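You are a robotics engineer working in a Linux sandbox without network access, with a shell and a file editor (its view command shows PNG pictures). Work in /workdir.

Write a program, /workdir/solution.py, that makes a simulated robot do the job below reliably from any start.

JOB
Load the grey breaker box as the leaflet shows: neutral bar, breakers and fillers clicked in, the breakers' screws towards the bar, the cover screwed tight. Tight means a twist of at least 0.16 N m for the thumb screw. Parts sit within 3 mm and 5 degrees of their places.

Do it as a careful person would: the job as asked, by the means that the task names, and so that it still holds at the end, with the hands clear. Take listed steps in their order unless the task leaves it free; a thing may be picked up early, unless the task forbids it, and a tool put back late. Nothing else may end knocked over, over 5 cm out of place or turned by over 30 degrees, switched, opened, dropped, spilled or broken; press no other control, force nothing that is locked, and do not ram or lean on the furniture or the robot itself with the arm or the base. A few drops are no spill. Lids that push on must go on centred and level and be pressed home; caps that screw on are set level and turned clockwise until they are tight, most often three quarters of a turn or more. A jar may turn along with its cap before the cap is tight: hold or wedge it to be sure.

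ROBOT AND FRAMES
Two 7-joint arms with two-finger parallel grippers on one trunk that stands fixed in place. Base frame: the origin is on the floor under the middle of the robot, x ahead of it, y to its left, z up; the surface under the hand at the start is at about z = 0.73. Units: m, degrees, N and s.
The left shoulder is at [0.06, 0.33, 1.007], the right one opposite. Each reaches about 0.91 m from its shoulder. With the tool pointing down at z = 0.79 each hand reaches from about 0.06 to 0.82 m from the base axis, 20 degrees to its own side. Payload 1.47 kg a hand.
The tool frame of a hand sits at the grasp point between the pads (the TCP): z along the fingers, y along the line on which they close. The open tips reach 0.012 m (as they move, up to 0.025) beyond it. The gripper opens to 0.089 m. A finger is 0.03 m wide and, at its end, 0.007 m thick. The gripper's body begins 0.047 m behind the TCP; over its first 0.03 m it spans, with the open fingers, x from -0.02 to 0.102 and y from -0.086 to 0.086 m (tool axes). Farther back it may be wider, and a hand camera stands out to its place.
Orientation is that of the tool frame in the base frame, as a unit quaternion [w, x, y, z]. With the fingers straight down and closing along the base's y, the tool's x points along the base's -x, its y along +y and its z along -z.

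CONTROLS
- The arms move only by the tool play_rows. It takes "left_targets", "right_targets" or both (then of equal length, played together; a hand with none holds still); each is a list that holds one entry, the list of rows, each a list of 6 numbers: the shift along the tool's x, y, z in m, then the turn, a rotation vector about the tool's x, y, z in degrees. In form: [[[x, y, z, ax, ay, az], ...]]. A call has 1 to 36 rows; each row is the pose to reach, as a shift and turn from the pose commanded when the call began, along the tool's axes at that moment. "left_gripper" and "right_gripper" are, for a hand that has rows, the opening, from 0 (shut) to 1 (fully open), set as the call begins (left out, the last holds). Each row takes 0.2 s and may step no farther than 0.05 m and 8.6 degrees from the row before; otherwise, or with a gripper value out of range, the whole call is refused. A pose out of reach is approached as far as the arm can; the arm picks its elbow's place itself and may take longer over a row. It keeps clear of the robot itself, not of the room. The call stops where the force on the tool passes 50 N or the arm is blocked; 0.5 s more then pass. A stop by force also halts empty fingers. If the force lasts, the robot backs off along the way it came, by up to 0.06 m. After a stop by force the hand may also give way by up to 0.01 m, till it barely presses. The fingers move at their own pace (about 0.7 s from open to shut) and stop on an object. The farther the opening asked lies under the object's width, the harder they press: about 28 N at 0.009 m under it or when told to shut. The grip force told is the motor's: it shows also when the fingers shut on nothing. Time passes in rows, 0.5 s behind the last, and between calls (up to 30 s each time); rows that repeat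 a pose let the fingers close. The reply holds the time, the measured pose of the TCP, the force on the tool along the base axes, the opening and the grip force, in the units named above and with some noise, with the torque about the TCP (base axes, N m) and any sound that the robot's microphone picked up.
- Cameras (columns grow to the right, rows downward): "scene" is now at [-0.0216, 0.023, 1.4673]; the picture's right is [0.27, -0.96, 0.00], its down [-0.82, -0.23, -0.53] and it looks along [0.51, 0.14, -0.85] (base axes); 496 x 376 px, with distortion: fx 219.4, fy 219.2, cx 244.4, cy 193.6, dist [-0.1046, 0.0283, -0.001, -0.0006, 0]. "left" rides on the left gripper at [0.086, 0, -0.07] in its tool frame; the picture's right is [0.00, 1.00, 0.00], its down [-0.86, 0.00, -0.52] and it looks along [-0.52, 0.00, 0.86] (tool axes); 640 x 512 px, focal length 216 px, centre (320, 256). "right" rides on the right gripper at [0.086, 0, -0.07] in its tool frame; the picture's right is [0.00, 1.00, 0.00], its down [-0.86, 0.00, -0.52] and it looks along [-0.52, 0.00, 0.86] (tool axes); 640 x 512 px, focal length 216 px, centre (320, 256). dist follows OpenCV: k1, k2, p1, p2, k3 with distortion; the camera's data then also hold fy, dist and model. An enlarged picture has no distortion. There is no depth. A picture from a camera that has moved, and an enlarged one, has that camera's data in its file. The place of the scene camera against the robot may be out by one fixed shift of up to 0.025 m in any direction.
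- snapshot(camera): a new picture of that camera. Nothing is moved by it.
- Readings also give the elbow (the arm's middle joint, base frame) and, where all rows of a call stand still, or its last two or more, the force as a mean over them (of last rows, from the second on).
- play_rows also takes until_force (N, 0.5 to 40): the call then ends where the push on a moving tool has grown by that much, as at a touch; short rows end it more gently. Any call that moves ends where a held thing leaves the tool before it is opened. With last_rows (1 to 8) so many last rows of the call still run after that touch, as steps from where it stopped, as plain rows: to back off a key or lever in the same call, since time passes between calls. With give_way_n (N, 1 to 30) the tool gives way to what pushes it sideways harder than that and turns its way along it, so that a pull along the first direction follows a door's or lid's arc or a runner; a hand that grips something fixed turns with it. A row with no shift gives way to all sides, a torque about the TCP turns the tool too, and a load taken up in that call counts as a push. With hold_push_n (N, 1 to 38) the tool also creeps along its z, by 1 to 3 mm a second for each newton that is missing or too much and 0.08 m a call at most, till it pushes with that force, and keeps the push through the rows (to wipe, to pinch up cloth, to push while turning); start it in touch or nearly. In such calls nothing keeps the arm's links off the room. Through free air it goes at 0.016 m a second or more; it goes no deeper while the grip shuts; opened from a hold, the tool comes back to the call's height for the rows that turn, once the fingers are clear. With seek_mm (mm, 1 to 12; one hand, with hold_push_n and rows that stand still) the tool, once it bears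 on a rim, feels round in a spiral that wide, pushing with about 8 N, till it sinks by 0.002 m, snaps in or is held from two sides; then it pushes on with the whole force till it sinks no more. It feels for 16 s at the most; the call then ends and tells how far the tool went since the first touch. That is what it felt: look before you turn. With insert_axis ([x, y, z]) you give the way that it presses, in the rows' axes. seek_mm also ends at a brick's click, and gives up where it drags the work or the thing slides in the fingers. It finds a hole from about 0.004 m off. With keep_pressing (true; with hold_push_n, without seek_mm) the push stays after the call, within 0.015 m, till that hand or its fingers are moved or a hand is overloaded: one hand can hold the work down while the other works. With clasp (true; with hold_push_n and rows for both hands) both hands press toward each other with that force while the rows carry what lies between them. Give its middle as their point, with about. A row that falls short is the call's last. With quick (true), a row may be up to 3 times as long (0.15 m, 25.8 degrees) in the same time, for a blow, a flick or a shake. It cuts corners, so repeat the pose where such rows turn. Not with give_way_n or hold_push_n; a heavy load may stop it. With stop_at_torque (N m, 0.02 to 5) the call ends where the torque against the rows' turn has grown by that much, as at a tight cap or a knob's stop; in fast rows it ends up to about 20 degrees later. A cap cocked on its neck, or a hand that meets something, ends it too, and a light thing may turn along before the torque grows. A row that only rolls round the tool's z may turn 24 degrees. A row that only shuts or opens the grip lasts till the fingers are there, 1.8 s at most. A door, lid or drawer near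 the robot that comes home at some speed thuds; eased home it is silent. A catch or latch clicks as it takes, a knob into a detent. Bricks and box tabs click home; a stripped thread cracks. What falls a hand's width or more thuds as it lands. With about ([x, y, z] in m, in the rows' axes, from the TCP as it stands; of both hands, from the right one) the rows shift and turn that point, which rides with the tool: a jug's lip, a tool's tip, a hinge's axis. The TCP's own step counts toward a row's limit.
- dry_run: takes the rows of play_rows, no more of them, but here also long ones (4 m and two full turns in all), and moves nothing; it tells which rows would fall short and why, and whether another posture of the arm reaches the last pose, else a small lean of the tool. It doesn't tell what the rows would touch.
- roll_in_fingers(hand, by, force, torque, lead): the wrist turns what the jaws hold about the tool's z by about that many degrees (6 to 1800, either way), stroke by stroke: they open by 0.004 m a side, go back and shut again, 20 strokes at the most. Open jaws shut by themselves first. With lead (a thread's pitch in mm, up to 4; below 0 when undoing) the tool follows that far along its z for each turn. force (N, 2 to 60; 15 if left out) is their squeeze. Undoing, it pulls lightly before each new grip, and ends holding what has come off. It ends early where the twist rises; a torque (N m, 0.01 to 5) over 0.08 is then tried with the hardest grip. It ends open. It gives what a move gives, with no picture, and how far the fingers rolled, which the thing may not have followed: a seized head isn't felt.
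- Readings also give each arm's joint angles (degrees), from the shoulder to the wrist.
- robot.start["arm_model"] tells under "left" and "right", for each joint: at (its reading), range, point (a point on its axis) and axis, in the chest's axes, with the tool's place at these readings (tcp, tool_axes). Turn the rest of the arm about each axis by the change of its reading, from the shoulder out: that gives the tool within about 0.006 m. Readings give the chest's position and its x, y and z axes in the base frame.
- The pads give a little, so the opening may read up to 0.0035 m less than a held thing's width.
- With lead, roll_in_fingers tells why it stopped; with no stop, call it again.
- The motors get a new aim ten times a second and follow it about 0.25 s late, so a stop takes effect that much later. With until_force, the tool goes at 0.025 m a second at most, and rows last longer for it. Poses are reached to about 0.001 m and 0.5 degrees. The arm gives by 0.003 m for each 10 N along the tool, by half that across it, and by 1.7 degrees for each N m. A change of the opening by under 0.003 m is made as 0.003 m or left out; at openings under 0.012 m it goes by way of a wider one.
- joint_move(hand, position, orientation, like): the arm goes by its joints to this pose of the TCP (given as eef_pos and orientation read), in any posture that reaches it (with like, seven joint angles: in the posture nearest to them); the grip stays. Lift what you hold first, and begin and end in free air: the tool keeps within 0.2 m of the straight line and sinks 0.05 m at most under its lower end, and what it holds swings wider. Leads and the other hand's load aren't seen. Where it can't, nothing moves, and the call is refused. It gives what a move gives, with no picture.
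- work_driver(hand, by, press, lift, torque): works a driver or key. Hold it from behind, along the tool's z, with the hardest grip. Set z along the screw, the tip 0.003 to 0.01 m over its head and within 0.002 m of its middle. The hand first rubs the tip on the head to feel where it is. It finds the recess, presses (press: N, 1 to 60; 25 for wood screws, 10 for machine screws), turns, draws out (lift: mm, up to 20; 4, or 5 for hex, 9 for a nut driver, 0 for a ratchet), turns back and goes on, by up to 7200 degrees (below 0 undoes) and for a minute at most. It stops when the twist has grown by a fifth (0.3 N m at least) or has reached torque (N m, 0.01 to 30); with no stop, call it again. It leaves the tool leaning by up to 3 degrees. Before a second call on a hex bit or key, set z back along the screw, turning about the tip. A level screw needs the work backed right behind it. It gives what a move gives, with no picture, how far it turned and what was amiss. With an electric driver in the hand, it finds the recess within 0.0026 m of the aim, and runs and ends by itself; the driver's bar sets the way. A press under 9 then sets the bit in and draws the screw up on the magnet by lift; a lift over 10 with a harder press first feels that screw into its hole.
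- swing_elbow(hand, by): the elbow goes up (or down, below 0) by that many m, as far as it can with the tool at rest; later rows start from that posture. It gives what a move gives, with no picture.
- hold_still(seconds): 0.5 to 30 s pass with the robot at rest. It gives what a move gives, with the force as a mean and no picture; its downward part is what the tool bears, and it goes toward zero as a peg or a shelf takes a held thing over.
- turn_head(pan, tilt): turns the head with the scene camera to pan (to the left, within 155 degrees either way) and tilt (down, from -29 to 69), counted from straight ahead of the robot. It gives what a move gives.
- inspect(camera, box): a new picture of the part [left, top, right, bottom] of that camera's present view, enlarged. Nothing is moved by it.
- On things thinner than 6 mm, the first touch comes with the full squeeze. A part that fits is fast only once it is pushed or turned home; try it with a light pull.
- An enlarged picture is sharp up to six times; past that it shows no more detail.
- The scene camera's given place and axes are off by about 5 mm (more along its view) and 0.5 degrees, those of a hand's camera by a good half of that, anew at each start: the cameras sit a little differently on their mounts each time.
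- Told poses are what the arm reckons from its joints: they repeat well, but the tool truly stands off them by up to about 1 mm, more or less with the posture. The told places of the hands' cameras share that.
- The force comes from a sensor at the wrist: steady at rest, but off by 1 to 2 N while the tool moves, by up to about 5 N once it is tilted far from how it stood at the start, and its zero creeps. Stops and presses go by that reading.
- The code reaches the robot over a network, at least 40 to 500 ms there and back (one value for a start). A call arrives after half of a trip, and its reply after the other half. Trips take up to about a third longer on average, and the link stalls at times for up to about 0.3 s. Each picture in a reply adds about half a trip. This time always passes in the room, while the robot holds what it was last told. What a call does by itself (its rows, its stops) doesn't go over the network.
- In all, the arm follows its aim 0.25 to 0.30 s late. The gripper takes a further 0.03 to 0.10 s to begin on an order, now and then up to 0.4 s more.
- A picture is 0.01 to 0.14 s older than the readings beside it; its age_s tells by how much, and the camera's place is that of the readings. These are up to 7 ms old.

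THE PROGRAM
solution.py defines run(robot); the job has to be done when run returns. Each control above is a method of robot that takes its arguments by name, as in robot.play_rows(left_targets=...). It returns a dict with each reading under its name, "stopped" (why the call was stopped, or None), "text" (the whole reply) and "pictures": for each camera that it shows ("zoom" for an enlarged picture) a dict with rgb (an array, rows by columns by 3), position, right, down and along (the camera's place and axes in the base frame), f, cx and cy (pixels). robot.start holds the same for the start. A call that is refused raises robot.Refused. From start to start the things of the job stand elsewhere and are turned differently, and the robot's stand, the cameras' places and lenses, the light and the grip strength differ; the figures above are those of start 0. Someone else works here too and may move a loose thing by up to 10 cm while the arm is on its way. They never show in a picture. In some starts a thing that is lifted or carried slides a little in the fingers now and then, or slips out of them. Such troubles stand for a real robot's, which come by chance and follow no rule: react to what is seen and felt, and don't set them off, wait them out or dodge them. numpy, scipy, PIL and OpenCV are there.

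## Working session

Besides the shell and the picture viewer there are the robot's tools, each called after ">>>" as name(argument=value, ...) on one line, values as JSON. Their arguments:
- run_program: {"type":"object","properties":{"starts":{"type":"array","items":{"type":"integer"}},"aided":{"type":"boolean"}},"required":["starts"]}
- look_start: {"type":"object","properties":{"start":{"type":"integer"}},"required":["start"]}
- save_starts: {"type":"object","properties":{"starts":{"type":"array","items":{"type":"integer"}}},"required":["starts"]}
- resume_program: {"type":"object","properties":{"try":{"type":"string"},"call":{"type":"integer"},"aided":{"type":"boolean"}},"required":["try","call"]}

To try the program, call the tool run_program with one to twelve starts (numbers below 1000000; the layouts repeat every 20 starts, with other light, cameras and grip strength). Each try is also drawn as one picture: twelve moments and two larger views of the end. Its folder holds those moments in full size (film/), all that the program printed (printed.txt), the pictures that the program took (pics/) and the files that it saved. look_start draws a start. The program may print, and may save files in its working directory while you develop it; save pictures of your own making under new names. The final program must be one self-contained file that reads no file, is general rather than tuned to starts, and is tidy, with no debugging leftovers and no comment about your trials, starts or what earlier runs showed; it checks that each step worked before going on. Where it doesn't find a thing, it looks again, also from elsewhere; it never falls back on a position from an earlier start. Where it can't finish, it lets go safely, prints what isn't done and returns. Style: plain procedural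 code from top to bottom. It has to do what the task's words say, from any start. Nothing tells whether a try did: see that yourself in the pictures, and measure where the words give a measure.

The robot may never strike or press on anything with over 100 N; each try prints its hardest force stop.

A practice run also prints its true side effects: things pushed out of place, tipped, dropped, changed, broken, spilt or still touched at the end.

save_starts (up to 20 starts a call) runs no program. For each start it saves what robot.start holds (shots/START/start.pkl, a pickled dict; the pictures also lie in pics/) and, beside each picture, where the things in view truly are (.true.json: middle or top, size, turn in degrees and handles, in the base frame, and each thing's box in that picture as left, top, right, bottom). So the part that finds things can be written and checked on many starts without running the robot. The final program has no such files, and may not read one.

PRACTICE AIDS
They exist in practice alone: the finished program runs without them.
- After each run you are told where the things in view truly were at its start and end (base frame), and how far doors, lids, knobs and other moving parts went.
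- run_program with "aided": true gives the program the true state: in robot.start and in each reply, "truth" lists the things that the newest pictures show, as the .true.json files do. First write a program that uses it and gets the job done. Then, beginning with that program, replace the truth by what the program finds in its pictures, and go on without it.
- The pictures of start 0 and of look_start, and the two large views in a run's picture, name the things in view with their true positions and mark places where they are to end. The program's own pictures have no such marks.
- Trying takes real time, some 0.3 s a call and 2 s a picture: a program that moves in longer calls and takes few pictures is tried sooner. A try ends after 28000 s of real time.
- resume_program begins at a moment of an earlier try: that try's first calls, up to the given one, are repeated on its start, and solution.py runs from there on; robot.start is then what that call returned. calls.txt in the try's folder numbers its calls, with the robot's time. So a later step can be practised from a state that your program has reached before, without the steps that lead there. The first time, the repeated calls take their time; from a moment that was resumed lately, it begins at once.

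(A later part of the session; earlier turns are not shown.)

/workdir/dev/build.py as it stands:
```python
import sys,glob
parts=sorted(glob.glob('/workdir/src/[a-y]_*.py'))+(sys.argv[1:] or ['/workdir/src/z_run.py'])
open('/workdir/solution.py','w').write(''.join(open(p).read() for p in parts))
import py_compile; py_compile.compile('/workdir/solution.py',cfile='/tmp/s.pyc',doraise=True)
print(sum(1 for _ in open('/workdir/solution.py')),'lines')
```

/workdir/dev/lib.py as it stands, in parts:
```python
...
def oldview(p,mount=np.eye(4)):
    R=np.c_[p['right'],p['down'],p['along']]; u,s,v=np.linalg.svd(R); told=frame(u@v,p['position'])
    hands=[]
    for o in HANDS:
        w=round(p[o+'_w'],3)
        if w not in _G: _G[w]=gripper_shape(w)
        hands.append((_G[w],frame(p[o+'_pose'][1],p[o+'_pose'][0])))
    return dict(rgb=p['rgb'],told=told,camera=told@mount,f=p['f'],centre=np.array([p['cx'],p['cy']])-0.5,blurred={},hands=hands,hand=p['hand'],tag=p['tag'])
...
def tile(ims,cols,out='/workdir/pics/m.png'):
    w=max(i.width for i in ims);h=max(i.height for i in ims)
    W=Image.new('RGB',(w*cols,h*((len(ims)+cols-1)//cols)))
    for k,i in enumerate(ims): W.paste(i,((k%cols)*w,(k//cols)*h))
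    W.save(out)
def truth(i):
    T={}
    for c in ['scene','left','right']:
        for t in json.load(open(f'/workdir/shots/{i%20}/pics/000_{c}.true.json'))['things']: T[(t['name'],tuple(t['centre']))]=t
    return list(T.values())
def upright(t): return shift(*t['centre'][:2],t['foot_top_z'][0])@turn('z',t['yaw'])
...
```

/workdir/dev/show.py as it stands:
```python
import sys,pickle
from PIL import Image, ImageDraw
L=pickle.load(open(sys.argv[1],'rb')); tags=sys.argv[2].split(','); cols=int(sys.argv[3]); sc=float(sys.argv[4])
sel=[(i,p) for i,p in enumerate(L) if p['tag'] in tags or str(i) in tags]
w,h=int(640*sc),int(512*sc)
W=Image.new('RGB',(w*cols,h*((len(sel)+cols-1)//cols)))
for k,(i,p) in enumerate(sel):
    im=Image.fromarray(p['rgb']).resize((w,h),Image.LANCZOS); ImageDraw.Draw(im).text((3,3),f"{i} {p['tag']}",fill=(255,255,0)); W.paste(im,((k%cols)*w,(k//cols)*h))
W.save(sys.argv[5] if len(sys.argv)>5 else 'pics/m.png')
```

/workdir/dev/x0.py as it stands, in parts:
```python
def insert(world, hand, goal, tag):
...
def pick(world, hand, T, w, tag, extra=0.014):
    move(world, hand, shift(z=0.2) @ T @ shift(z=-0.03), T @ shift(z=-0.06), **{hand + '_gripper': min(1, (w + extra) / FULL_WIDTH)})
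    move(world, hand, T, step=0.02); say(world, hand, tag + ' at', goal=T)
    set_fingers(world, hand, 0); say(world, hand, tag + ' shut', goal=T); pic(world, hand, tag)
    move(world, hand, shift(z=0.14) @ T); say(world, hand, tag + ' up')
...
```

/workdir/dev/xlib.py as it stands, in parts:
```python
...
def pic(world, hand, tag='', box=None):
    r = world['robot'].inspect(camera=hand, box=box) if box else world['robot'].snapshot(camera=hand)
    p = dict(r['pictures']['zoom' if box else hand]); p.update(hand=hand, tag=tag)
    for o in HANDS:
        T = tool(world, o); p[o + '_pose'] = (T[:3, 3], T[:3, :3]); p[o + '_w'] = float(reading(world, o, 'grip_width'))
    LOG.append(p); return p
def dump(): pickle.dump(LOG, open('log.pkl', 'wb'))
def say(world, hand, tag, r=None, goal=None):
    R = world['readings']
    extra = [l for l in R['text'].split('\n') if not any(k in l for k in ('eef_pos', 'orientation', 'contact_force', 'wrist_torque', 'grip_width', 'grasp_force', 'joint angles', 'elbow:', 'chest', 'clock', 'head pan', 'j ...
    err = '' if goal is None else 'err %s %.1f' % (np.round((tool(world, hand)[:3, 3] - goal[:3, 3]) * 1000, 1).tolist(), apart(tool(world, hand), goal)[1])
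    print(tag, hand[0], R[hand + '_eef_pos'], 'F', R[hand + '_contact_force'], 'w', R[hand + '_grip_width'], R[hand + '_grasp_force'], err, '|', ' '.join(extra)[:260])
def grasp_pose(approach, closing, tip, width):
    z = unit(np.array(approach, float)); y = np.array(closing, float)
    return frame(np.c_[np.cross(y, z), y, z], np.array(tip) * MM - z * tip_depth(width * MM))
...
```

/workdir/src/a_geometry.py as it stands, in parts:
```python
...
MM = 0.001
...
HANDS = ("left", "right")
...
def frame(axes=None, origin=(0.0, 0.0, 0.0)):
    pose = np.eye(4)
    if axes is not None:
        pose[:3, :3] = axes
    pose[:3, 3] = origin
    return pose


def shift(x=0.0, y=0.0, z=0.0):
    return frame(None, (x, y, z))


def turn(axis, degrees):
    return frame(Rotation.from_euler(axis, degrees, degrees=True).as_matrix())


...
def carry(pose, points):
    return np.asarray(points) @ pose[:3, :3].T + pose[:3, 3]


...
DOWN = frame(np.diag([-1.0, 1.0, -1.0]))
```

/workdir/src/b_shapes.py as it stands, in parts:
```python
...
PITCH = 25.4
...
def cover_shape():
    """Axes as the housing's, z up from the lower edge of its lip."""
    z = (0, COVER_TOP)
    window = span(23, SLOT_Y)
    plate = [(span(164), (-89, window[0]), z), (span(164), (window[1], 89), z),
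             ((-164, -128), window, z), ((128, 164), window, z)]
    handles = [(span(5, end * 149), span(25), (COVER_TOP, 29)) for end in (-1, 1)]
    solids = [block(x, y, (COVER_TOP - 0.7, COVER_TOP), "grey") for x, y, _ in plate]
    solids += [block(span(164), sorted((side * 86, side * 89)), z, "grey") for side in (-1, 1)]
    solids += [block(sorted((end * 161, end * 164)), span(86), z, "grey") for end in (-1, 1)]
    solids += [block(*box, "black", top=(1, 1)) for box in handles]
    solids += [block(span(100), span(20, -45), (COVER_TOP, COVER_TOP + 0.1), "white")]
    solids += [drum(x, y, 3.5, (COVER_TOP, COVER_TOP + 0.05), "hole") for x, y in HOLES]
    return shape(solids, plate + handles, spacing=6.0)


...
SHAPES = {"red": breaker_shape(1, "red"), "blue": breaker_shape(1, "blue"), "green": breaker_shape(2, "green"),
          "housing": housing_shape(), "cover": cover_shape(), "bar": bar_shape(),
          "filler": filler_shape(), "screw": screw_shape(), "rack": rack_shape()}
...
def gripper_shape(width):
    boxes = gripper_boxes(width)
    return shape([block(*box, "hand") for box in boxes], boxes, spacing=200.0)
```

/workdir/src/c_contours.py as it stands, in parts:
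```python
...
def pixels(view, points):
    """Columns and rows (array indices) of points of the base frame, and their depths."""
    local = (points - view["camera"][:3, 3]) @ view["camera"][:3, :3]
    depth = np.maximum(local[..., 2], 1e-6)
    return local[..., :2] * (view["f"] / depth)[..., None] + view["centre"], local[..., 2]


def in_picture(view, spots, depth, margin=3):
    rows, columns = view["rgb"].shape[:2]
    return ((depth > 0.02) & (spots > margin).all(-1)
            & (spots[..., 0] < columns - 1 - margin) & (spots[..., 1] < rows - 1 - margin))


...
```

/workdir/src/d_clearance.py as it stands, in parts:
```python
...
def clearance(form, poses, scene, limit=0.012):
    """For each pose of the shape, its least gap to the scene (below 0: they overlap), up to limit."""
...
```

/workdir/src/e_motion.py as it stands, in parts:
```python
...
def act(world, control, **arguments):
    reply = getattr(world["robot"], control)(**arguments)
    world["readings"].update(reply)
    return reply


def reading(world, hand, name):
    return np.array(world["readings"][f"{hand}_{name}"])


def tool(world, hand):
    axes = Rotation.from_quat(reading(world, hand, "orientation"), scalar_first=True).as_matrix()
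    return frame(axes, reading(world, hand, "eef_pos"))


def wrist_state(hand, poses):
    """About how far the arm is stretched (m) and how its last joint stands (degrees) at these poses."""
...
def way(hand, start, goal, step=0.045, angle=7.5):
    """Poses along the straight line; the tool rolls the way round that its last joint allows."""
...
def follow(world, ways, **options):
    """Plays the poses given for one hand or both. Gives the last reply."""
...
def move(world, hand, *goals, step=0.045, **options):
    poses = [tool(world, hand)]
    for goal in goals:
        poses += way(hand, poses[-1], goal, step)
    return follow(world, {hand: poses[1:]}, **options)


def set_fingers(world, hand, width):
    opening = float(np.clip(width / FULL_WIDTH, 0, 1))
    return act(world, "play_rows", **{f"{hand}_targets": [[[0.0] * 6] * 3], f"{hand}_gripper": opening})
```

View /workdir/pics/m.png

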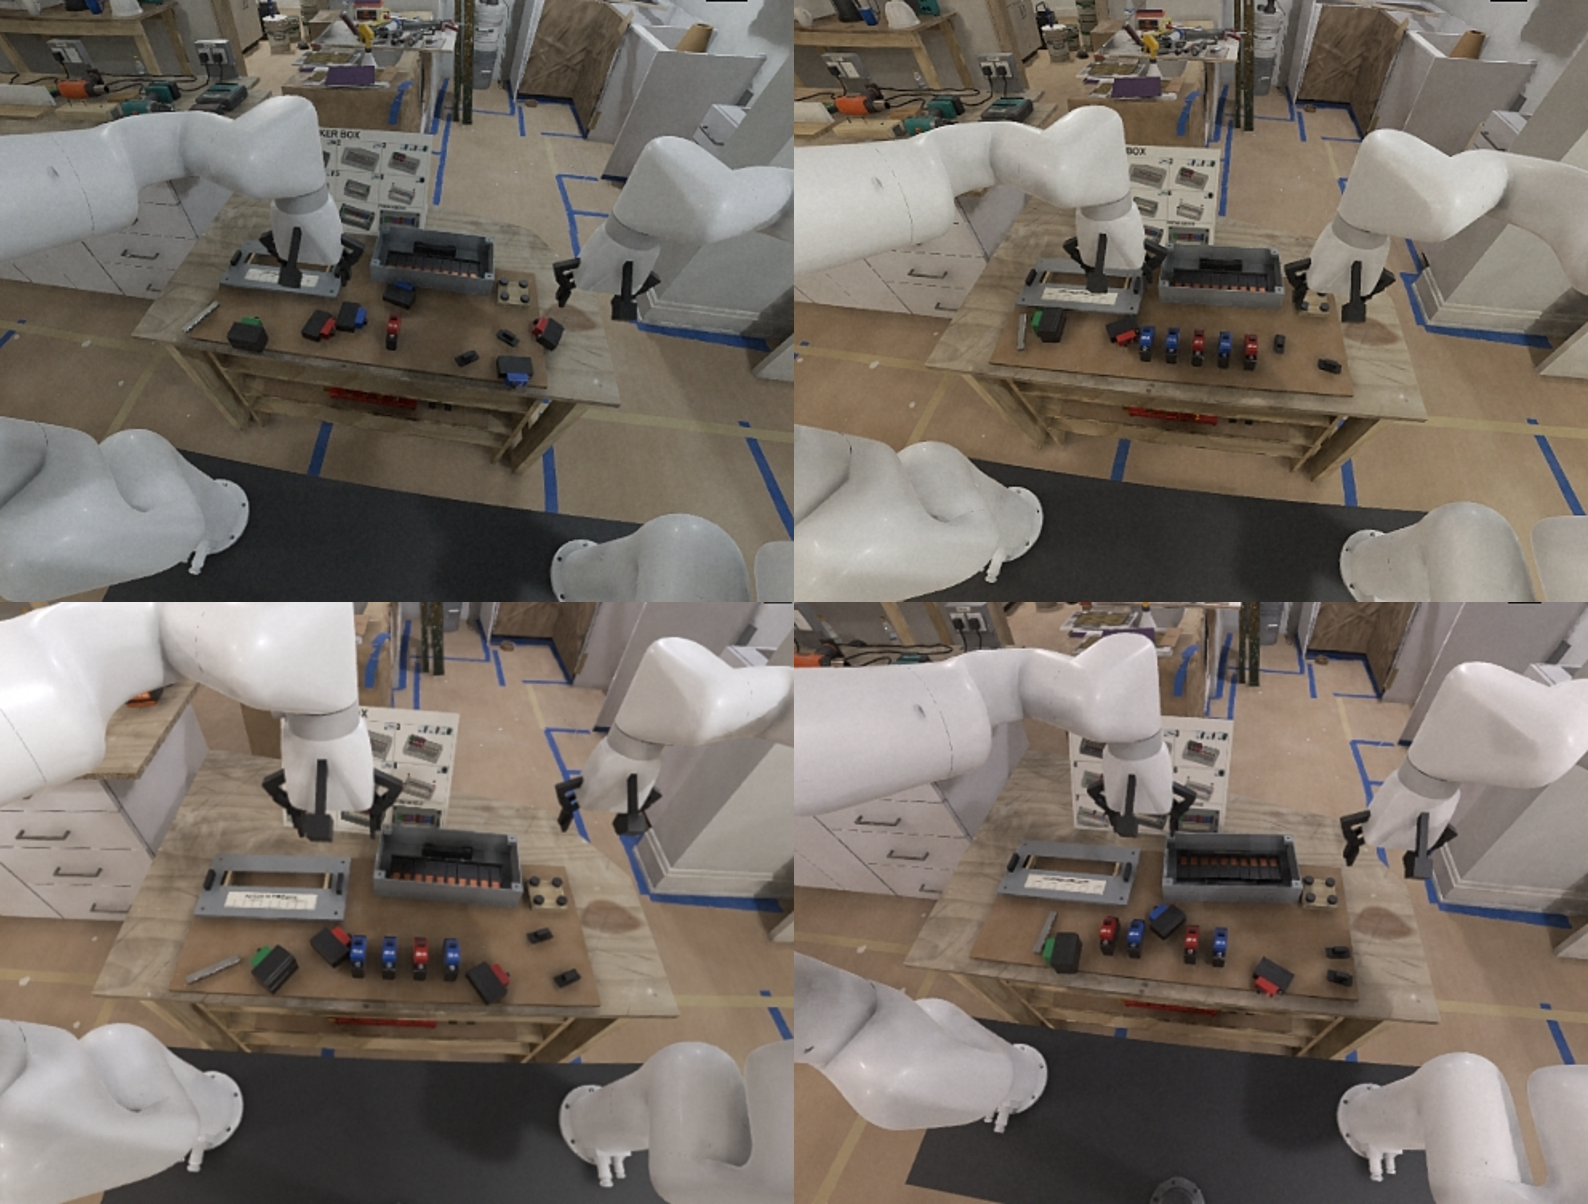

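```bash
cd /workdir && sed -i 's/(span(5, end \* 149), span(25), (COVER_TOP, 29))/(span(5.6, end * 149), span(25), (COVER_TOP, 29))/' src/b_shapes.py && cat > dev/x2.py <<'E'
def both(world, L, R, step=0.03, **k):
    a, b = way('left', tool(world, 'left'), L, step), way('right', tool(world, 'right'), R, step)
    n = max(len(a), len(b))
    ws = {}
    for h, g in (('left', L), ('right', R)):
        s = tool(world, h); d = np.linalg.norm(g[:3, 3] - s[:3, 3])
        ws[h] = way(h, s, g, d / (n - 0.5))
    return follow(world, ws, **k)
def run(robot):
    world = {'robot': robot, 'readings': dict(robot.start)}
    H = shift(0.4802, 0.0347, 0.742) @ turn('z', -90)
    C = shift(0.4801, 0.3948, 0.756) @ turn('z', -90)
    try:
        G = grasp_pose((0, 0, -1), (0, 1, 0), (0, 63.5, -3), 51)
        T = C @ G
        move(world, 'left', T @ shift(z=-0.12), T @ shift(z=-0.04), left_gripper=0.8); move(world, 'left', T, step=0.02)
        set_fingers(world, 'left', 0); say(world, 'left', 'shut', goal=T); pic(world, 'left', 'c')
        for z in (0.01, 0.03, 0.10):
            move(world, 'left', shift(z=z) @ T, step=0.01); act(world, 'hold_still', seconds=1.0); say(world, 'left', 'up', goal=shift(z=z) @ T); print(reading(world, 'left', 'wrist_torque'))
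        pic(world, 'left', 'c')
        move(world, 'left', shift(z=0.1) @ C @ turn('z', 180) @ G); say(world, 'left', 'turned'); pic(world, 'left', 'c')
        move(world, 'left', shift(z=0.1) @ C @ G, shift(z=0.01) @ T); pic(world, 'left', 'c')
        move(world, 'left', shift(z=-0.01) @ T, step=0.002, until_force=5); say(world, 'left', 'down', goal=T)
        set_fingers(world, 'left', 0.07); pic(world, 'left', 'c'); move(world, 'left', shift(z=0.1) @ T)
        GL = grasp_pose((0, 0, -1), (0, 1, 0), (-149, 0, 11), 50)
        a = np.radians(20)
        GR = grasp_pose((-np.sin(a), 0, -np.cos(a)), (0, 1, 0), (149, 0, 11 + 15 * np.sin(a)), 50)
        print((C @ GL)[:3, 0], (C @ GR)[:3, 0], clearance(gripper_shape(0.07), [C @ GR], [(SHAPES['housing'], H)], 0.05), wrist_state('right', C @ GR), wrist_state('left', C @ GL))
        move(world, 'left', shift(z=0.1) @ C @ GL, C @ GL @ shift(z=-0.04))
        move(world, 'right', shift(z=0.1) @ C @ GR, C @ GR @ shift(z=-0.04), right_gripper=0.8)
        both(world, C @ GL, C @ GR, 0.02); say(world, 'right', 'at', goal=C @ GR)
        act(world, 'play_rows', left_targets=[[[0.] * 6] * 3], right_targets=[[[0.] * 6] * 3], left_gripper=0, right_gripper=0)
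        for h in HANDS: say(world, h, 'shut')
        D = H @ shift(z=0.056)
        for P in (shift(z=0.09) @ C, shift(z=0.048) @ D, shift(z=0.015) @ D):
            both(world, P @ GL, P @ GR)
            for h, G in (('left', GL), ('right', GR)): say(world, h, 'carry', goal=P @ G)
            pic(world, 'left', 'd'); pic(world, 'right', 'd')
        both(world, shift(z=-0.008) @ D @ GL, shift(z=-0.008) @ D @ GR, 0.002, until_force=5)
        for h, G in (('left', GL), ('right', GR)): say(world, h, 'down', goal=D @ G)
        act(world, 'play_rows', left_targets=[[[0.] * 6] * 3], right_targets=[[[0.] * 6] * 3], left_gripper=0.8, right_gripper=0.8)
        both(world, shift(z=0.12) @ D @ GL, shift(z=0.12) @ D @ GR)
        move(world, 'left', shift(0.35, 0.4, 1.0) @ turn('z', 180) @ DOWN)
        for k, (sx, sy) in enumerate([(0.4593, -0.1944), (0.5113, -0.1944)]):
            G = grasp_pose((0, 0, -1), (0, 1, 0), (0, 0, 14.5), 23)
            pick(world, 'right', shift(sx, sy, 0.749) @ G, 0.023, 'screw')
            hole = H @ shift(0.1465, (-0.0715, 0.0715)[k], 0.065) @ turn('z', 270)
            move(world, 'right', shift(z=0.05) @ hole @ G, shift(z=0.006) @ hole @ G); pic(world, 'right', 's')
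            move(world, 'right', shift(z=-0.015) @ hole @ G, step=0.002, until_force=3); say(world, 'right', 'touch', goal=hole @ G)
            for j in range(5):
                r = act(world, 'roll_in_fingers', hand='right', by=360, lead=1.0, torque=0.22); say(world, 'right', 'roll', goal=hole @ G)
                if j == 0 and k == 0: print({a: b for a, b in r.items() if 'left' not in a and 'right_' not in a and a != 'text'})
                if r['stopped']: break
            pic(world, 'right', 's')
            move(world, 'right', shift(z=0.08) @ tool(world, 'right'))
        G = grasp_pose((0, 0, -1), (0, 1, 0), (0, 0, 18.5), 26)
        F = shift(0.3683, -0.2173, 0.742)
        pick(world, 'right', F @ turn('z', 180) @ G, 0.026, 'filler')
        insert(world, 'right', H @ shift(4.5 * PITCH * MM, 0.015, 0.0565) @ G, 'filler')
    finally:
        dump()
E
python dev/build.py dev/xlib.py dev/x0.py dev/x2.py
```

```text
653 lines
```

>>> run_program(starts=[15])

```text
start 15: the program ran to its end; ended at 436 s after 100 calls; force stops 0; side effects: none; picture: runs/011_start15/film.png
truly, at the start (base frame, m): breaker housing middle [0.48, 0.035, 0.773], turned -90.0 degrees; breaker cover middle [0.48, 0.395, 0.77], turned -90.0 degrees; neutral bar middle [0.261, 0.402, 0.747], turned -82.0 degrees; double breaker middle [0.337, 0.349, 0.767], turned 8.0 degrees; twenty amp breaker middle [0.305, 0.07, 0.778], turned -90.0 degrees; fifteen amp breaker middle [0.327, 0.193, 0.754], turned -73.0 degrees; twenty amp breaker middle [0.3, 0.008, 0.754], turned 92.0 degrees; twenty amp breaker middle [0.305, 0.25, 0.778], turned -90.0 degrees; fifteen amp breaker middle [0.244, -0.178, 0.754], turned 75.0 degrees; fifteen amp breaker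 middle [0.305, 0.13, 0.778], turned -90.0 degrees; filler plate middle [0.368, -0.217, 0.755], turned 0.0 degrees; filler plate middle [0.297, -0.214, 0.755], turned 6.0 degrees; thumb screw middle [0.459, -0.194, 0.761], turned -90.0 degrees; thumb screw middle [0.511, -0.194, 0.761], turned -90.0 degrees; thumb screw middle [0.459, -0.246, 0.761], turned -90.0 degrees; thumb screw middle [0.511, -0.246, 0.761], turned -90.0 degrees
truly, at the end (base frame, m): breaker housing middle [0.48, 0.035, 0.773], turned -90.0 degrees; breaker cover middle [0.481, 0.035, 0.812], turned -90.0 degrees; neutral bar middle [0.261, 0.402, 0.747], turned -82.0 degrees; double breaker middle [0.337, 0.349, 0.767], turned 7.0 degrees; twenty amp breaker middle [0.305, 0.07, 0.778], turned -90.0 degrees; fifteen amp breaker middle [0.327, 0.193, 0.754], turned -74.0 degrees; twenty amp breaker middle [0.3, 0.008, 0.754], turned 92.0 degrees; twenty amp breaker middle [0.305, 0.25, 0.778], turned -90.0 degrees; fifteen amp breaker middle [0.244, -0.178, 0.754], turned 75.0 degrees; fifteen amp breaker middle [0.305, 0.13, 0.778], turned -90.0 degrees; filler plate middle [0.496, -0.079, 0.814], turned 90.0 degrees; filler plate middle [0.297, -0.214, 0.755], turned 6.0 degrees; thumb screw middle [0.408, -0.112, 0.811], turned 90.0 degrees; thumb screw middle [0.552, -0.112, 0.811], turned 87.0 degrees; thumb screw middle [0.459, -0.246, 0.761], turned -90.0 degrees; thumb screw middle [0.511, -0.246, 0.761], turned -90.0 degrees
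-0.9, -5.2] 0.7 | fingers rolled: 360.0 strokes: 4
roll r [0.552, -0.1131, 0.8408] F [0.0, -0.3, -0.1] w 0.0347 0.2 err [0.3, -1.3, -5.6] 1.6 | fingers rolled: 360.0 strokes: 4
roll r [0.5517, -0.1134, 0.8399] F [0.0, -0.5, -0.2] w 0.0347 0.0 err [-0.0, -1.6, -6.5] 2.5 | fingers rolled: 360.0 strokes: 4
roll r [0.5521, -0.1136, 0.8386] F [0.1, -0.1, -0.5] w 0.0347 0.1 err [0.4, -1.8, -7.8] 3.1 | fingers rolled: 360.0 strokes: 4
filler at r [0.3685, -0.2164, 0.7856] F [0.5, -0.2, -0.2] w 0.0397 0.1 err [0.2, 0.9, 0.2] 0.3 | 
filler shut r [0.3685, -0.2165, 0.7858] F [0.3, -0.1, 0.1] w 0.0279 27.8 err [0.2, 0.8, 0.4] 0.2 | 
filler up r [0.3683, -0.2176, 0.9258] F [0.2, -0.5, -0.5] w 0.0279 27.2  | 
filler above r [0.4953, -0.0787, 0.93] F [0.1, -0.3, -0.4] w 0.0279 28.0 err [0.1, 0.9, -1.9] 0.5 | 
filler touch r [0.4954, -0.0792, 0.8449] F [0.0, -0.1, 0.3] w 0.0279 28.3 err [0.2, 0.4, 3.0] 0.4 | stopped in row 10 (right hand): the force on the tool changed by as much as was asked; the commanded pose now lies on the row's line, as far along as the tool got
filler push r [0.4954, -0.0794, 0.8449] F [-0.5, 1.7, 2.2] w 0.0279 27.5 err [0.2, 0.2, 3.0] 0.4 | 
filler push r [0.4956, -0.0792, 0.8448] F [-1.8, 0.5, 6.2] w 0.0279 27.8 err [0.4, 0.4, 2.9] 0.3 | 
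filler push r [0.4957, -0.0792, 0.8448] F [-3.0, 1.0, 8.0] w 0.0279 27.8 err [0.5, 0.4, 2.9] 0.4 | 
filler push r [0.4957, -0.0792, 0.8447] F [-4.7, 0.0, 11.8] w 0.0279 27.9 err [0.5, 0.4, 2.8] 0.4 | 
filler push r [0.4958, -0.0791, 0.8447] F [-5.7, -0.6, 14.0] w 0.0279 27.8 err [0.6, 0.5, 2.8] 0.4 | 
filler push r [0.4959, -0.0791, 0.8447] F [-5.5, -0.7, 16.7] w 0.0279 28.1 err [0.7, 0.5, 2.8] 0.4 | 
filler push r [0.4962, -0.0791, 0.8444] F [-6.2, -1.2, 18.5] w 0.0279 28.5 err [1.0, 0.5, 2.5] 0.4 | 
filler push r [0.4963, -0.079, 0.8443] F [-7.8, -1.9, 22.3] w 0.0279 27.6 err [1.1, 0.6, 2.4] 0.4 | 
filler push r [0.4964, -0.0789, 0.8442] F [-8.7, -2.7, 24.2] w 0.0279 27.8 err [1.2, 0.7, 2.3] 0.4 | 
filler push r [0.4967, -0.0786, 0.844] F [-9.7, -3.2, 27.4] w 0.0279 28.1 err [1.5, 1.0, 2.1] 0.6 | 
filler push r [0.4961, -0.0788, 0.8424] F [-10.1, -3.7, 26.3] w 0.0279 27.7 err [0.9, 0.8, 0.5] 0.4 | heard: snap
filler push r [0.4962, -0.0787, 0.8424] F [-11.6, -4.7, 30.0] w 0.0279 27.9 err [1.0, 0.9, 0.5] 0.3 | 
filler back r [0.4962, -0.0787, 0.8424] F [-3.9, -0.1, 13.1] w 0.0279 27.6 err [1.0, 0.9, 0.5] 0.3 | 
filler back r [0.4961, -0.0787, 0.8424] F [-1.3, 1.4, 7.1] w 0.0279 28.2 err [0.9, 0.9, 0.5] 0.3 |
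```

```bash
cd /workdir && cut -c1-260 runs/011_start15/printed.txt | head -42; python dev/show.py runs/011_start15/log.pkl 0,1,2,4,5,6,9,10,12,13,16,21 4 0.62
```

```text
shut l [0.5432, 0.3943, 0.7754] F [-3.1, -0.4, 3.9] w 0.0508 27.9 err [-0.4, -0.5, -0.1] 0.3 | 
up l [0.5448, 0.3952, 0.7854] F [0.1, -0.1, -5.6] w 0.0508 27.3 err [1.2, 0.4, -0.1] 0.2 | 
[ 0.01 -0.35 -0.01]
up l [0.5433, 0.3948, 0.8058] F [0.2, -0.2, -5.3] w 0.0508 27.6 err [-0.3, 0.0, 0.3] 0.2 | 
[ 0.02 -0.33 -0.01]
up l [0.5434, 0.3943, 0.8753] F [0.2, -0.1, -5.5] w 0.0508 27.7 err [-0.2, -0.5, -0.2] 0.3 | 
[ 0.01 -0.33 -0.01]
turned l [0.4166, 0.3953, 0.8751] F [0.4, -0.6, -5.5] w 0.0508 27.7  | 
down l [0.5438, 0.395, 0.7753] F [-0.3, -0.1, -4.8] w 0.0508 27.9 err [0.2, 0.2, -0.2] 0.4 | stopped in row 9 (left hand): the force on the tool changed by as much as was asked; the commanded pose now lies on the row's line, as far along as the tool got
[-2.22044605e-16  1.00000000e+00  0.00000000e+00] [-2.08653677e-16  9.39692621e-01  3.42020143e-01] [0.0222448] (np.float64(0.5671696148240288), np.float64(42.3580735440469)) (np.float64(0.39648311585416757), np.float64(63.02725328800953))
at r [0.4803, 0.239, 0.7939] F [0.1, 0.9, -0.6] w 0.0707 0.1 err [0.2, 0.9, 0.5] 0.1 | 
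shut l [0.4799, 0.5432, 0.7899] F [-1.2, -1.2, 2.5] w 0.0499 27.5  | 
shut r [0.4806, 0.2385, 0.7943] F [1.0, 1.8, -0.9] w 0.0499 28.3  | 
carry l [0.4801, 0.5437, 0.8791] F [-0.8, -2.7, -2.0] w 0.0499 27.9 err [0.0, -0.1, -0.5] 0.2 | 
carry r [0.48, 0.2391, 0.8837] F [0.9, 3.2, -3.7] w 0.0499 28.0 err [-0.1, 1.0, 0.3] 0.6 | 
carry l [0.4828, 0.1827, 0.8793] F [-0.3, -3.8, -2.8] w 0.0499 28.2 err [2.6, -1.0, -0.3] 0.6 | 
carry r [0.4822, -0.1224, 0.8814] F [0.1, 4.2, -3.4] w 0.0499 27.9 err [2.0, -0.4, -2.0] 0.4 | 
carry l [0.4806, 0.1841, 0.8469] F [0.0, -3.8, -2.3] w 0.0499 27.9 err [0.4, 0.4, 0.3] 0.4 | 
carry r [0.4802, -0.1213, 0.8506] F [-0.2, 4.1, -3.4] w 0.0499 27.3 err [-0.0, 0.7, 0.2] 0.3 | 
down l [0.4798, 0.1838, 0.8324] F [0.1, -3.2, -2.8] w 0.0499 27.2 err [-0.4, 0.1, 0.8] 0.2 | stopped in row 10 (right hand): the force on the tool changed by as much as was asked; the commanded pose now lies on the row's line, as far along as the tool got
down r [0.4802, -0.1217, 0.837] F [-0.3, 3.7, -2.8] w 0.0499 27.8 err [-0.0, 0.3, 1.6] 0.3 | stopped in row 10 (right hand): the force on the tool changed by as much as was asked; the commanded pose now lies on the row's line, as far along as the tool got
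screw at r [0.4587, -0.194, 0.788] F [0.3, 0.2, -0.2] w 0.0369 0.0 err [-0.6, 0.4, -0.4] 0.3 | 
screw shut r [0.4586, -0.1939, 0.7882] F [-0.2, 0.1, -0.3] w 0.0229 27.5 err [-0.7, 0.5, -0.2] 0.3 | 
screw up r [0.4599, -0.1953, 0.9285] F [-0.2, 0.0, -0.2] w 0.0229 27.9  | 
touch r [0.4083, -0.1124, 0.8426] F [0.6, 0.2, 0.1] w 0.0229 27.5 err [-0.4, -0.6, -3.8] 0.3 | stopped in row 7 (right hand): the force on the tool changed by as much as was asked; the commanded pose now lies on the row's line, as far along as the tool got
roll r [0.4087, -0.1124, 0.8414] F [0.2, -0.2, -0.2] w 0.0347 0.0 err [-0.0, -0.6, -5.0] 0.4 | fingers rolled: 360.0 strokes: 4
{'stopped': None, 'clock': 120.5, 'chest position': [-0.0, 0.0001, 1.0068], 'chest axes': [[1.0, 0.0, 0.0], [0.0, 1.0, 0.0], [0.0, 0.0, 1.0]], 'head pan, tilt': [12.8, 60.9], 'fingers rolled': 360.0, 'strokes': 4, 'pictures': {}}
roll r [0.4088, -0.112, 0.8407] F [0.2, -0.3, -0.2] w 0.0347 0.1 err [0.1, -0.2, -5.7] 0.8 | fingers rolled: 360.0 strokes: 4
roll r [0.4083, -0.1118, 0.8399] F [0.2, 0.0, 0.4] w 0.0347 0.1 err [-0.4, 0.0, -6.5] 1.7 | fingers rolled: 360.0 strokes: 4
roll r [0.408, -0.1117, 0.8386] F [0.7, -0.3, 0.1] w 0.0347 0.0 err [-0.7, 0.1, -7.8] 1.7 | fingers rolled: 360.0 strokes: 4
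roll r [0.4079, -0.1113, 0.8376] F [0.3, 0.5, 0.1] w 0.0347 0.1 err [-0.8, 0.5, -8.8] 2.7 | fingers rolled: 360.0 strokes: 4
screw at r [0.511, -0.1948, 0.7881] F [0.0, 0.5, 0.2] w 0.0375 0.0 err [-0.3, -0.4, -0.3] 0.5 | 
screw shut r [0.511, -0.1946, 0.7884] F [0.1, 0.5, 0.1] w 0.0229 28.1 err [-0.3, -0.2, -0.0] 0.5 | 
screw up r [0.5112, -0.1939, 0.9287] F [0.1, 0.7, -0.6] w 0.0229 27.8  | 
touch r [0.5518, -0.1124, 0.8424] F [0.7, -1.9, 0.0] w 0.0229 28.2 err [0.1, -0.6, -4.0] 0.3 | stopped in row 7 (right hand): the force on the tool changed by as much as was asked; the commanded pose now lies on the row's line, as far along as the tool got
roll r [0.5519, -0.1126, 0.8414] F [0.1, 0.1, 0.0] w 0.0347 0.2 err [0.2, -0.8, -5.0] 0.3 | fingers rolled: 360.0 strokes: 4
roll r [0.5518, -0.1127, 0.8412] F [-0.1, -0.1, -0.4] w 0.0347 0.1 err [0.1, -0.9, -5.2] 0.7 | fingers rolled: 360.0 strokes: 4
roll r [0.552, -0.1131, 0.8408] F [0.0, -0.3, -0.1] w 0.0347 0.2 err [0.3, -1.3, -5.6] 1.6 | fingers rolled: 360.0 strokes: 4
roll r [0.5517, -0.1134, 0.8399] F [0.0, -0.5, -0.2] w 0.0347 0.0 err [-0.0, -1.6, -6.5] 2.5 | fingers rolled: 360.0 strokes: 4
roll r [0.5521, -0.1136, 0.8386] F [0.1, -0.1, -0.5] w 0.0347 0.1 err [0.4, -1.8, -7.8] 3.1 | fingers rolled: 360.0 strokes: 4
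filler at r [0.3685, -0.2164, 0.7856] F [0.5, -0.2, -0.2] w 0.0397 0.1 err [0.2, 0.9, 0.2] 0.3 | 
filler shut r [0.3685, -0.2165, 0.7858] F [0.3, -0.1, 0.1] w 0.0279 27.8 err [0.2, 0.8, 0.4] 0.2 | 
```

View /workdir/pics/m.png

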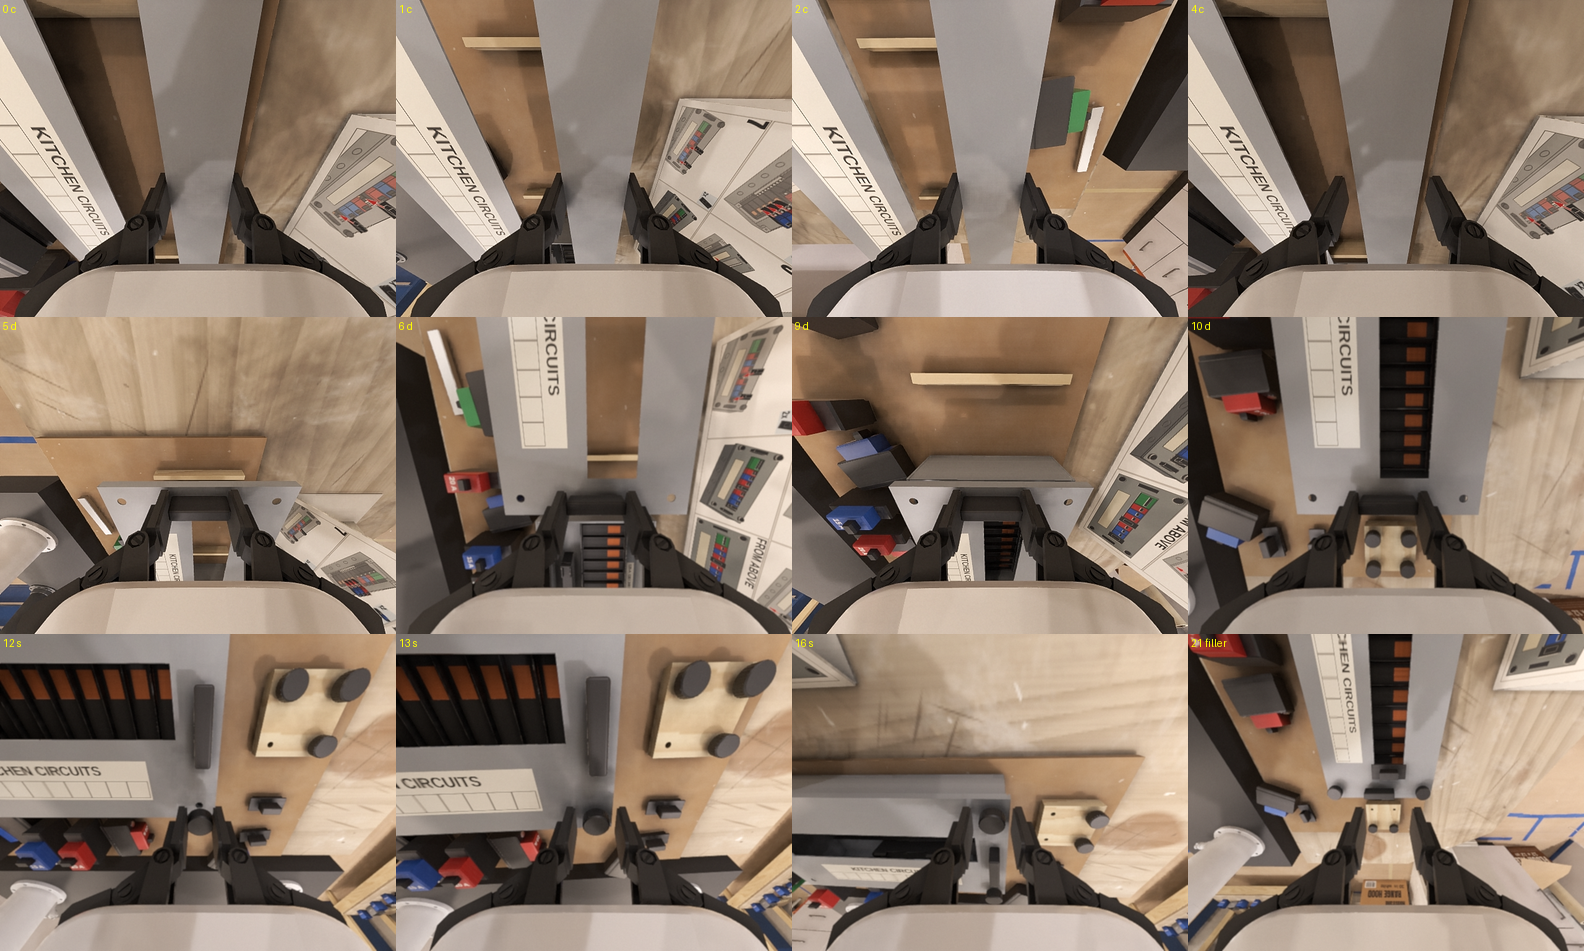

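```bash
cd /workdir && tail -3 runs/011_start15/calls.txt | cut -c1-200 && cat > dev/x3.py <<'E'
def run(robot):
    world = {'robot': robot, 'readings': dict(robot.start)}
    H = shift(0.4802, 0.0347, 0.742) @ turn('z', -90)
    G = grasp_pose((0, 0, -1), (0, 1, 0), (0, 0, 15.5), 23)
    for k, tq in enumerate((0.22, 0.3)):
        hole = H @ shift(0.1465, (-0.0715, 0.0715)[k], 0.065 - 0.0088) @ turn('z', 270)
        move(world, 'right', shift(z=0.08) @ hole @ G, right_gripper=0.4); move(world, 'right', hole @ G)
        for j in range(3):
            r = act(world, 'roll_in_fingers', hand='right', by=1800, lead=1.0, torque=tq); say(world, 'right', 'roll', goal=hole @ G)
            print({a: b for a, b in r.items() if 'left' not in a and 'right_' not in a and 'chest' not in a and a != 'text'}, reading(world, 'right', 'wrist_torque'))
        pic(world, 'right', 's')
        move(world, 'right', shift(z=0.08) @ tool(world, 'right'))
    dump()
E
python dev/build.py dev/xlib.py dev/x0.py dev/x3.py
```

```text
98 433.6 s play_rows
99 435.2 s play_rows
100 435.4 s snapshot
605 lines
```

>>> resume_program(try="011_start15", call=99)

```text
start 15: the program ran to its end; ended at 544 s after 14 calls; force stops 0; side effects: none; picture: runs/012_start15/film.png
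truly, at the start (base frame, m): breaker housing middle [0.48, 0.035, 0.773], turned -90.0 degrees; breaker cover middle [0.48, 0.395, 0.77], turned -90.0 degrees; neutral bar middle [0.261, 0.402, 0.747], turned -82.0 degrees; double breaker middle [0.337, 0.349, 0.767], turned 8.0 degrees; twenty amp breaker middle [0.305, 0.07, 0.778], turned -90.0 degrees; fifteen amp breaker middle [0.327, 0.193, 0.754], turned -73.0 degrees; twenty amp breaker middle [0.3, 0.008, 0.754], turned 92.0 degrees; twenty amp breaker middle [0.305, 0.25, 0.778], turned -90.0 degrees; fifteen amp breaker middle [0.244, -0.178, 0.754], turned 75.0 degrees; fifteen amp breaker middle [0.305, 0.13, 0.778], turned -90.0 degrees; filler plate middle [0.368, -0.217, 0.755], turned 0.0 degrees; filler plate middle [0.297, -0.214, 0.755], turned 6.0 degrees; thumb screw middle [0.459, -0.194, 0.761], turned -90.0 degrees; thumb screw middle [0.511, -0.194, 0.761], turned -90.0 degrees; thumb screw middle [0.459, -0.246, 0.761], turned -90.0 degrees; thumb screw middle [0.511, -0.246, 0.761], turned -90.0 degrees
truly, at the end (base frame, m): breaker housing middle [0.48, 0.035, 0.773], turned -90.0 degrees; breaker cover middle [0.481, 0.035, 0.812], turned -90.0 degrees; neutral bar middle [0.261, 0.402, 0.747], turned -82.0 degrees; double breaker middle [0.337, 0.349, 0.767], turned 7.0 degrees; twenty amp breaker middle [0.305, 0.07, 0.778], turned -90.0 degrees; fifteen amp breaker middle [0.327, 0.193, 0.754], turned -74.0 degrees; twenty amp breaker middle [0.3, 0.008, 0.754], turned 92.0 degrees; twenty amp breaker middle [0.305, 0.25, 0.778], turned -90.0 degrees; fifteen amp breaker middle [0.244, -0.178, 0.754], turned 75.0 degrees; fifteen amp breaker middle [0.305, 0.13, 0.778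], turned -90.0 degrees; filler plate middle [0.496, -0.079, 0.814], turned 90.0 degrees; filler plate middle [0.297, -0.214, 0.755], turned 6.0 degrees; thumb screw middle [0.408, -0.112, 0.81], turned -103.0 degrees; thumb screw middle [0.552, -0.112, 0.81], turned -108.0 degrees; thumb screw middle [0.459, -0.246, 0.761], turned -90.0 degrees; thumb screw middle [0.511, -0.246, 0.761], turned -90.0 degrees
roll r [0.4084, -0.1124, 0.8383] F [0.5, -0.4, -0.6] w 0.0344 0.2 err [-0.3, -0.6, -0.3] 47.9 | fingers rolled: 172.0 strokes: 4 stopped: the twist at the wrist rose to the torque asked for
{'stopped': 'the twist at the wrist rose to the torque asked for', 'clock': 465.1, 'head pan, tilt': [12.8, 60.9], 'fingers rolled': 172.0, 'strokes': 4, 'pictures': {}} [0.07 0.09 0.  ]
roll r [0.4084, -0.1123, 0.8384] F [0.2, -0.3, -0.7] w 0.0341 0.1 err [-0.3, -0.5, -0.2] 33.5 | fingers rolled: 12.0 strokes: 2 stopped: the twist at the wrist rose to the torque asked for
{'stopped': 'the twist at the wrist rose to the torque asked for', 'clock': 477.4, 'head pan, tilt': [12.8, 60.9], 'fingers rolled': 12.0, 'strokes': 2, 'pictures': {}} [0.05 0.03 0.01]
roll r [0.4085, -0.1122, 0.8384] F [0.3, -0.3, -0.2] w 0.0341 0.0 err [-0.2, -0.4, -0.2] 32.7 | fingers rolled: 1.0 strokes: 2 stopped: the twist at the wrist rose to the torque asked for
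{'stopped': 'the twist at the wrist rose to the torque asked for', 'clock': 488.6, 'head pan, tilt': [12.8, 60.9], 'fingers rolled': 1.0, 'strokes': 2, 'pictures': {}} [0.04 0.06 0.  ]
roll r [0.5516, -0.1125, 0.8384] F [-0.2, -0.5, -0.3] w 0.0341 0.0 err [-0.1, -0.7, -0.2] 31.5 | fingers rolled: 201.0 strokes: 4 stopped: the twist at the wrist rose to the torque asked for
{'stopped': 'the twist at the wrist rose to the torque asked for', 'clock': 519.0, 'head pan, tilt': [12.8, 60.9], 'fingers rolled': 201.0, 'strokes': 4, 'pictures': {}} [ 0.05 -0.02  0.01]
roll r [0.5517, -0.1124, 0.8384] F [0.2, -0.5, -0.2] w 0.0341 0.1 err [-0.0, -0.6, -0.2] 28.8 | fingers rolled: 1.0 strokes: 2 stopped: the twist at the wrist rose to the torque asked for
{'stopped': 'the twist at the wrist rose to the torque asked for', 'clock': 530.6, 'head pan, tilt': [12.8, 60.9], 'fingers rolled': 1.0, 'strokes': 2, 'pictures': {}} [0.06 0.04 0.  ]
roll r [0.5518, -0.1123, 0.8383] F [0.2, 0.3, 0.0] w 0.0341 0.1 err [0.1, -0.5, -0.3] 26.6 | fingers rolled: 1.0 strokes: 2 stopped: the twist at the wrist rose to the torque asked for
{'stopped': 'the twist at the wrist rose to the torque asked for', 'clock': 541.9, 'head pan, tilt': [12.8, 60.9], 'fingers rolled': 1.0, 'strokes': 2, 'pictures': {}} [-0.05  0.02  0.01]
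```

```bash
cd /workdir
python - <<'E'
exec(open('/workdir/dev/lib.py').read())
ims=[]
for i in (1,5,8):
    L=pickle.load(open(f'runs/008_start{i}/log.pkl','rb')); C=upright([t for t in truth(i) if t['name']=='breaker cover'][0])
    V=[oldview(p) for p in L if p['tag']=='survey']
    X,Y=np.meshgrid(np.arange(-.35,.9,.001),np.arange(.2,-.35,-.001)); P=carry(C,np.stack([X,Y,0*X-.014],-1))
    out=np.zeros(X.shape+(3,),np.uint8); best=np.full(X.shape,9.)
    for v in V:
        uv,d=pixels(v,P); ok=in_picture(v,uv,d)&(uv[...,1]<330); dist=np.linalg.norm(P-v['camera'][:3,3],axis=-1); m=ok&(dist<best); best[m]=dist[m]
        out[m]=cv2.remap(v['rgb'],uv.astype(np.float32),None,cv2.INTER_LINEAR)[m]
    I=Image.fromarray(out); d=ImageDraw.Draw(I,'RGBA')
    for x in range(-300,900,100): d.line([x+350,0,x+350,550],fill=(0,255,255,90)); d.text((x+352,2),str(x),fill=(255,0,0))
    for y in range(-300,200,100): d.line([0,200-y,1250,200-y],fill=(0,255,255,90)); d.text((2,202-y),str(y),fill=(255,0,0))
    ims.append(I)
tile(ims,1)
for h in HANDS:
    R=[]
    for i in range(10):
        for p in pickle.load(open(f'runs/008_start{i}/log.pkl','rb')):
            if p['hand']==h: s,r=wrist_state(h,frame(p['R'],p['tcp'])); R.append((s,r,(p['q'][6]-r+180)%360-180,*p['q']))
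    R=np.array(R); print(h,'offset pct',np.percentile(R[:,2],[0,10,50,90,100]).round(),'stretch',R[:,0].min(),R[:,0].max(), 'j4',R[R[:,0].argmin(),6],R[R[:,0].argmax(),6])
E
```

```text
left offset pct [-41. -17.  21.  31.  41.] stretch 0.3293405737197551 0.6089284953150446 j4 141.8 63.5
right offset pct [-135. -107.   62.   95.  120.] stretch 0.33818441105387814 0.6185939714765829 j4 138.4 56.8
```

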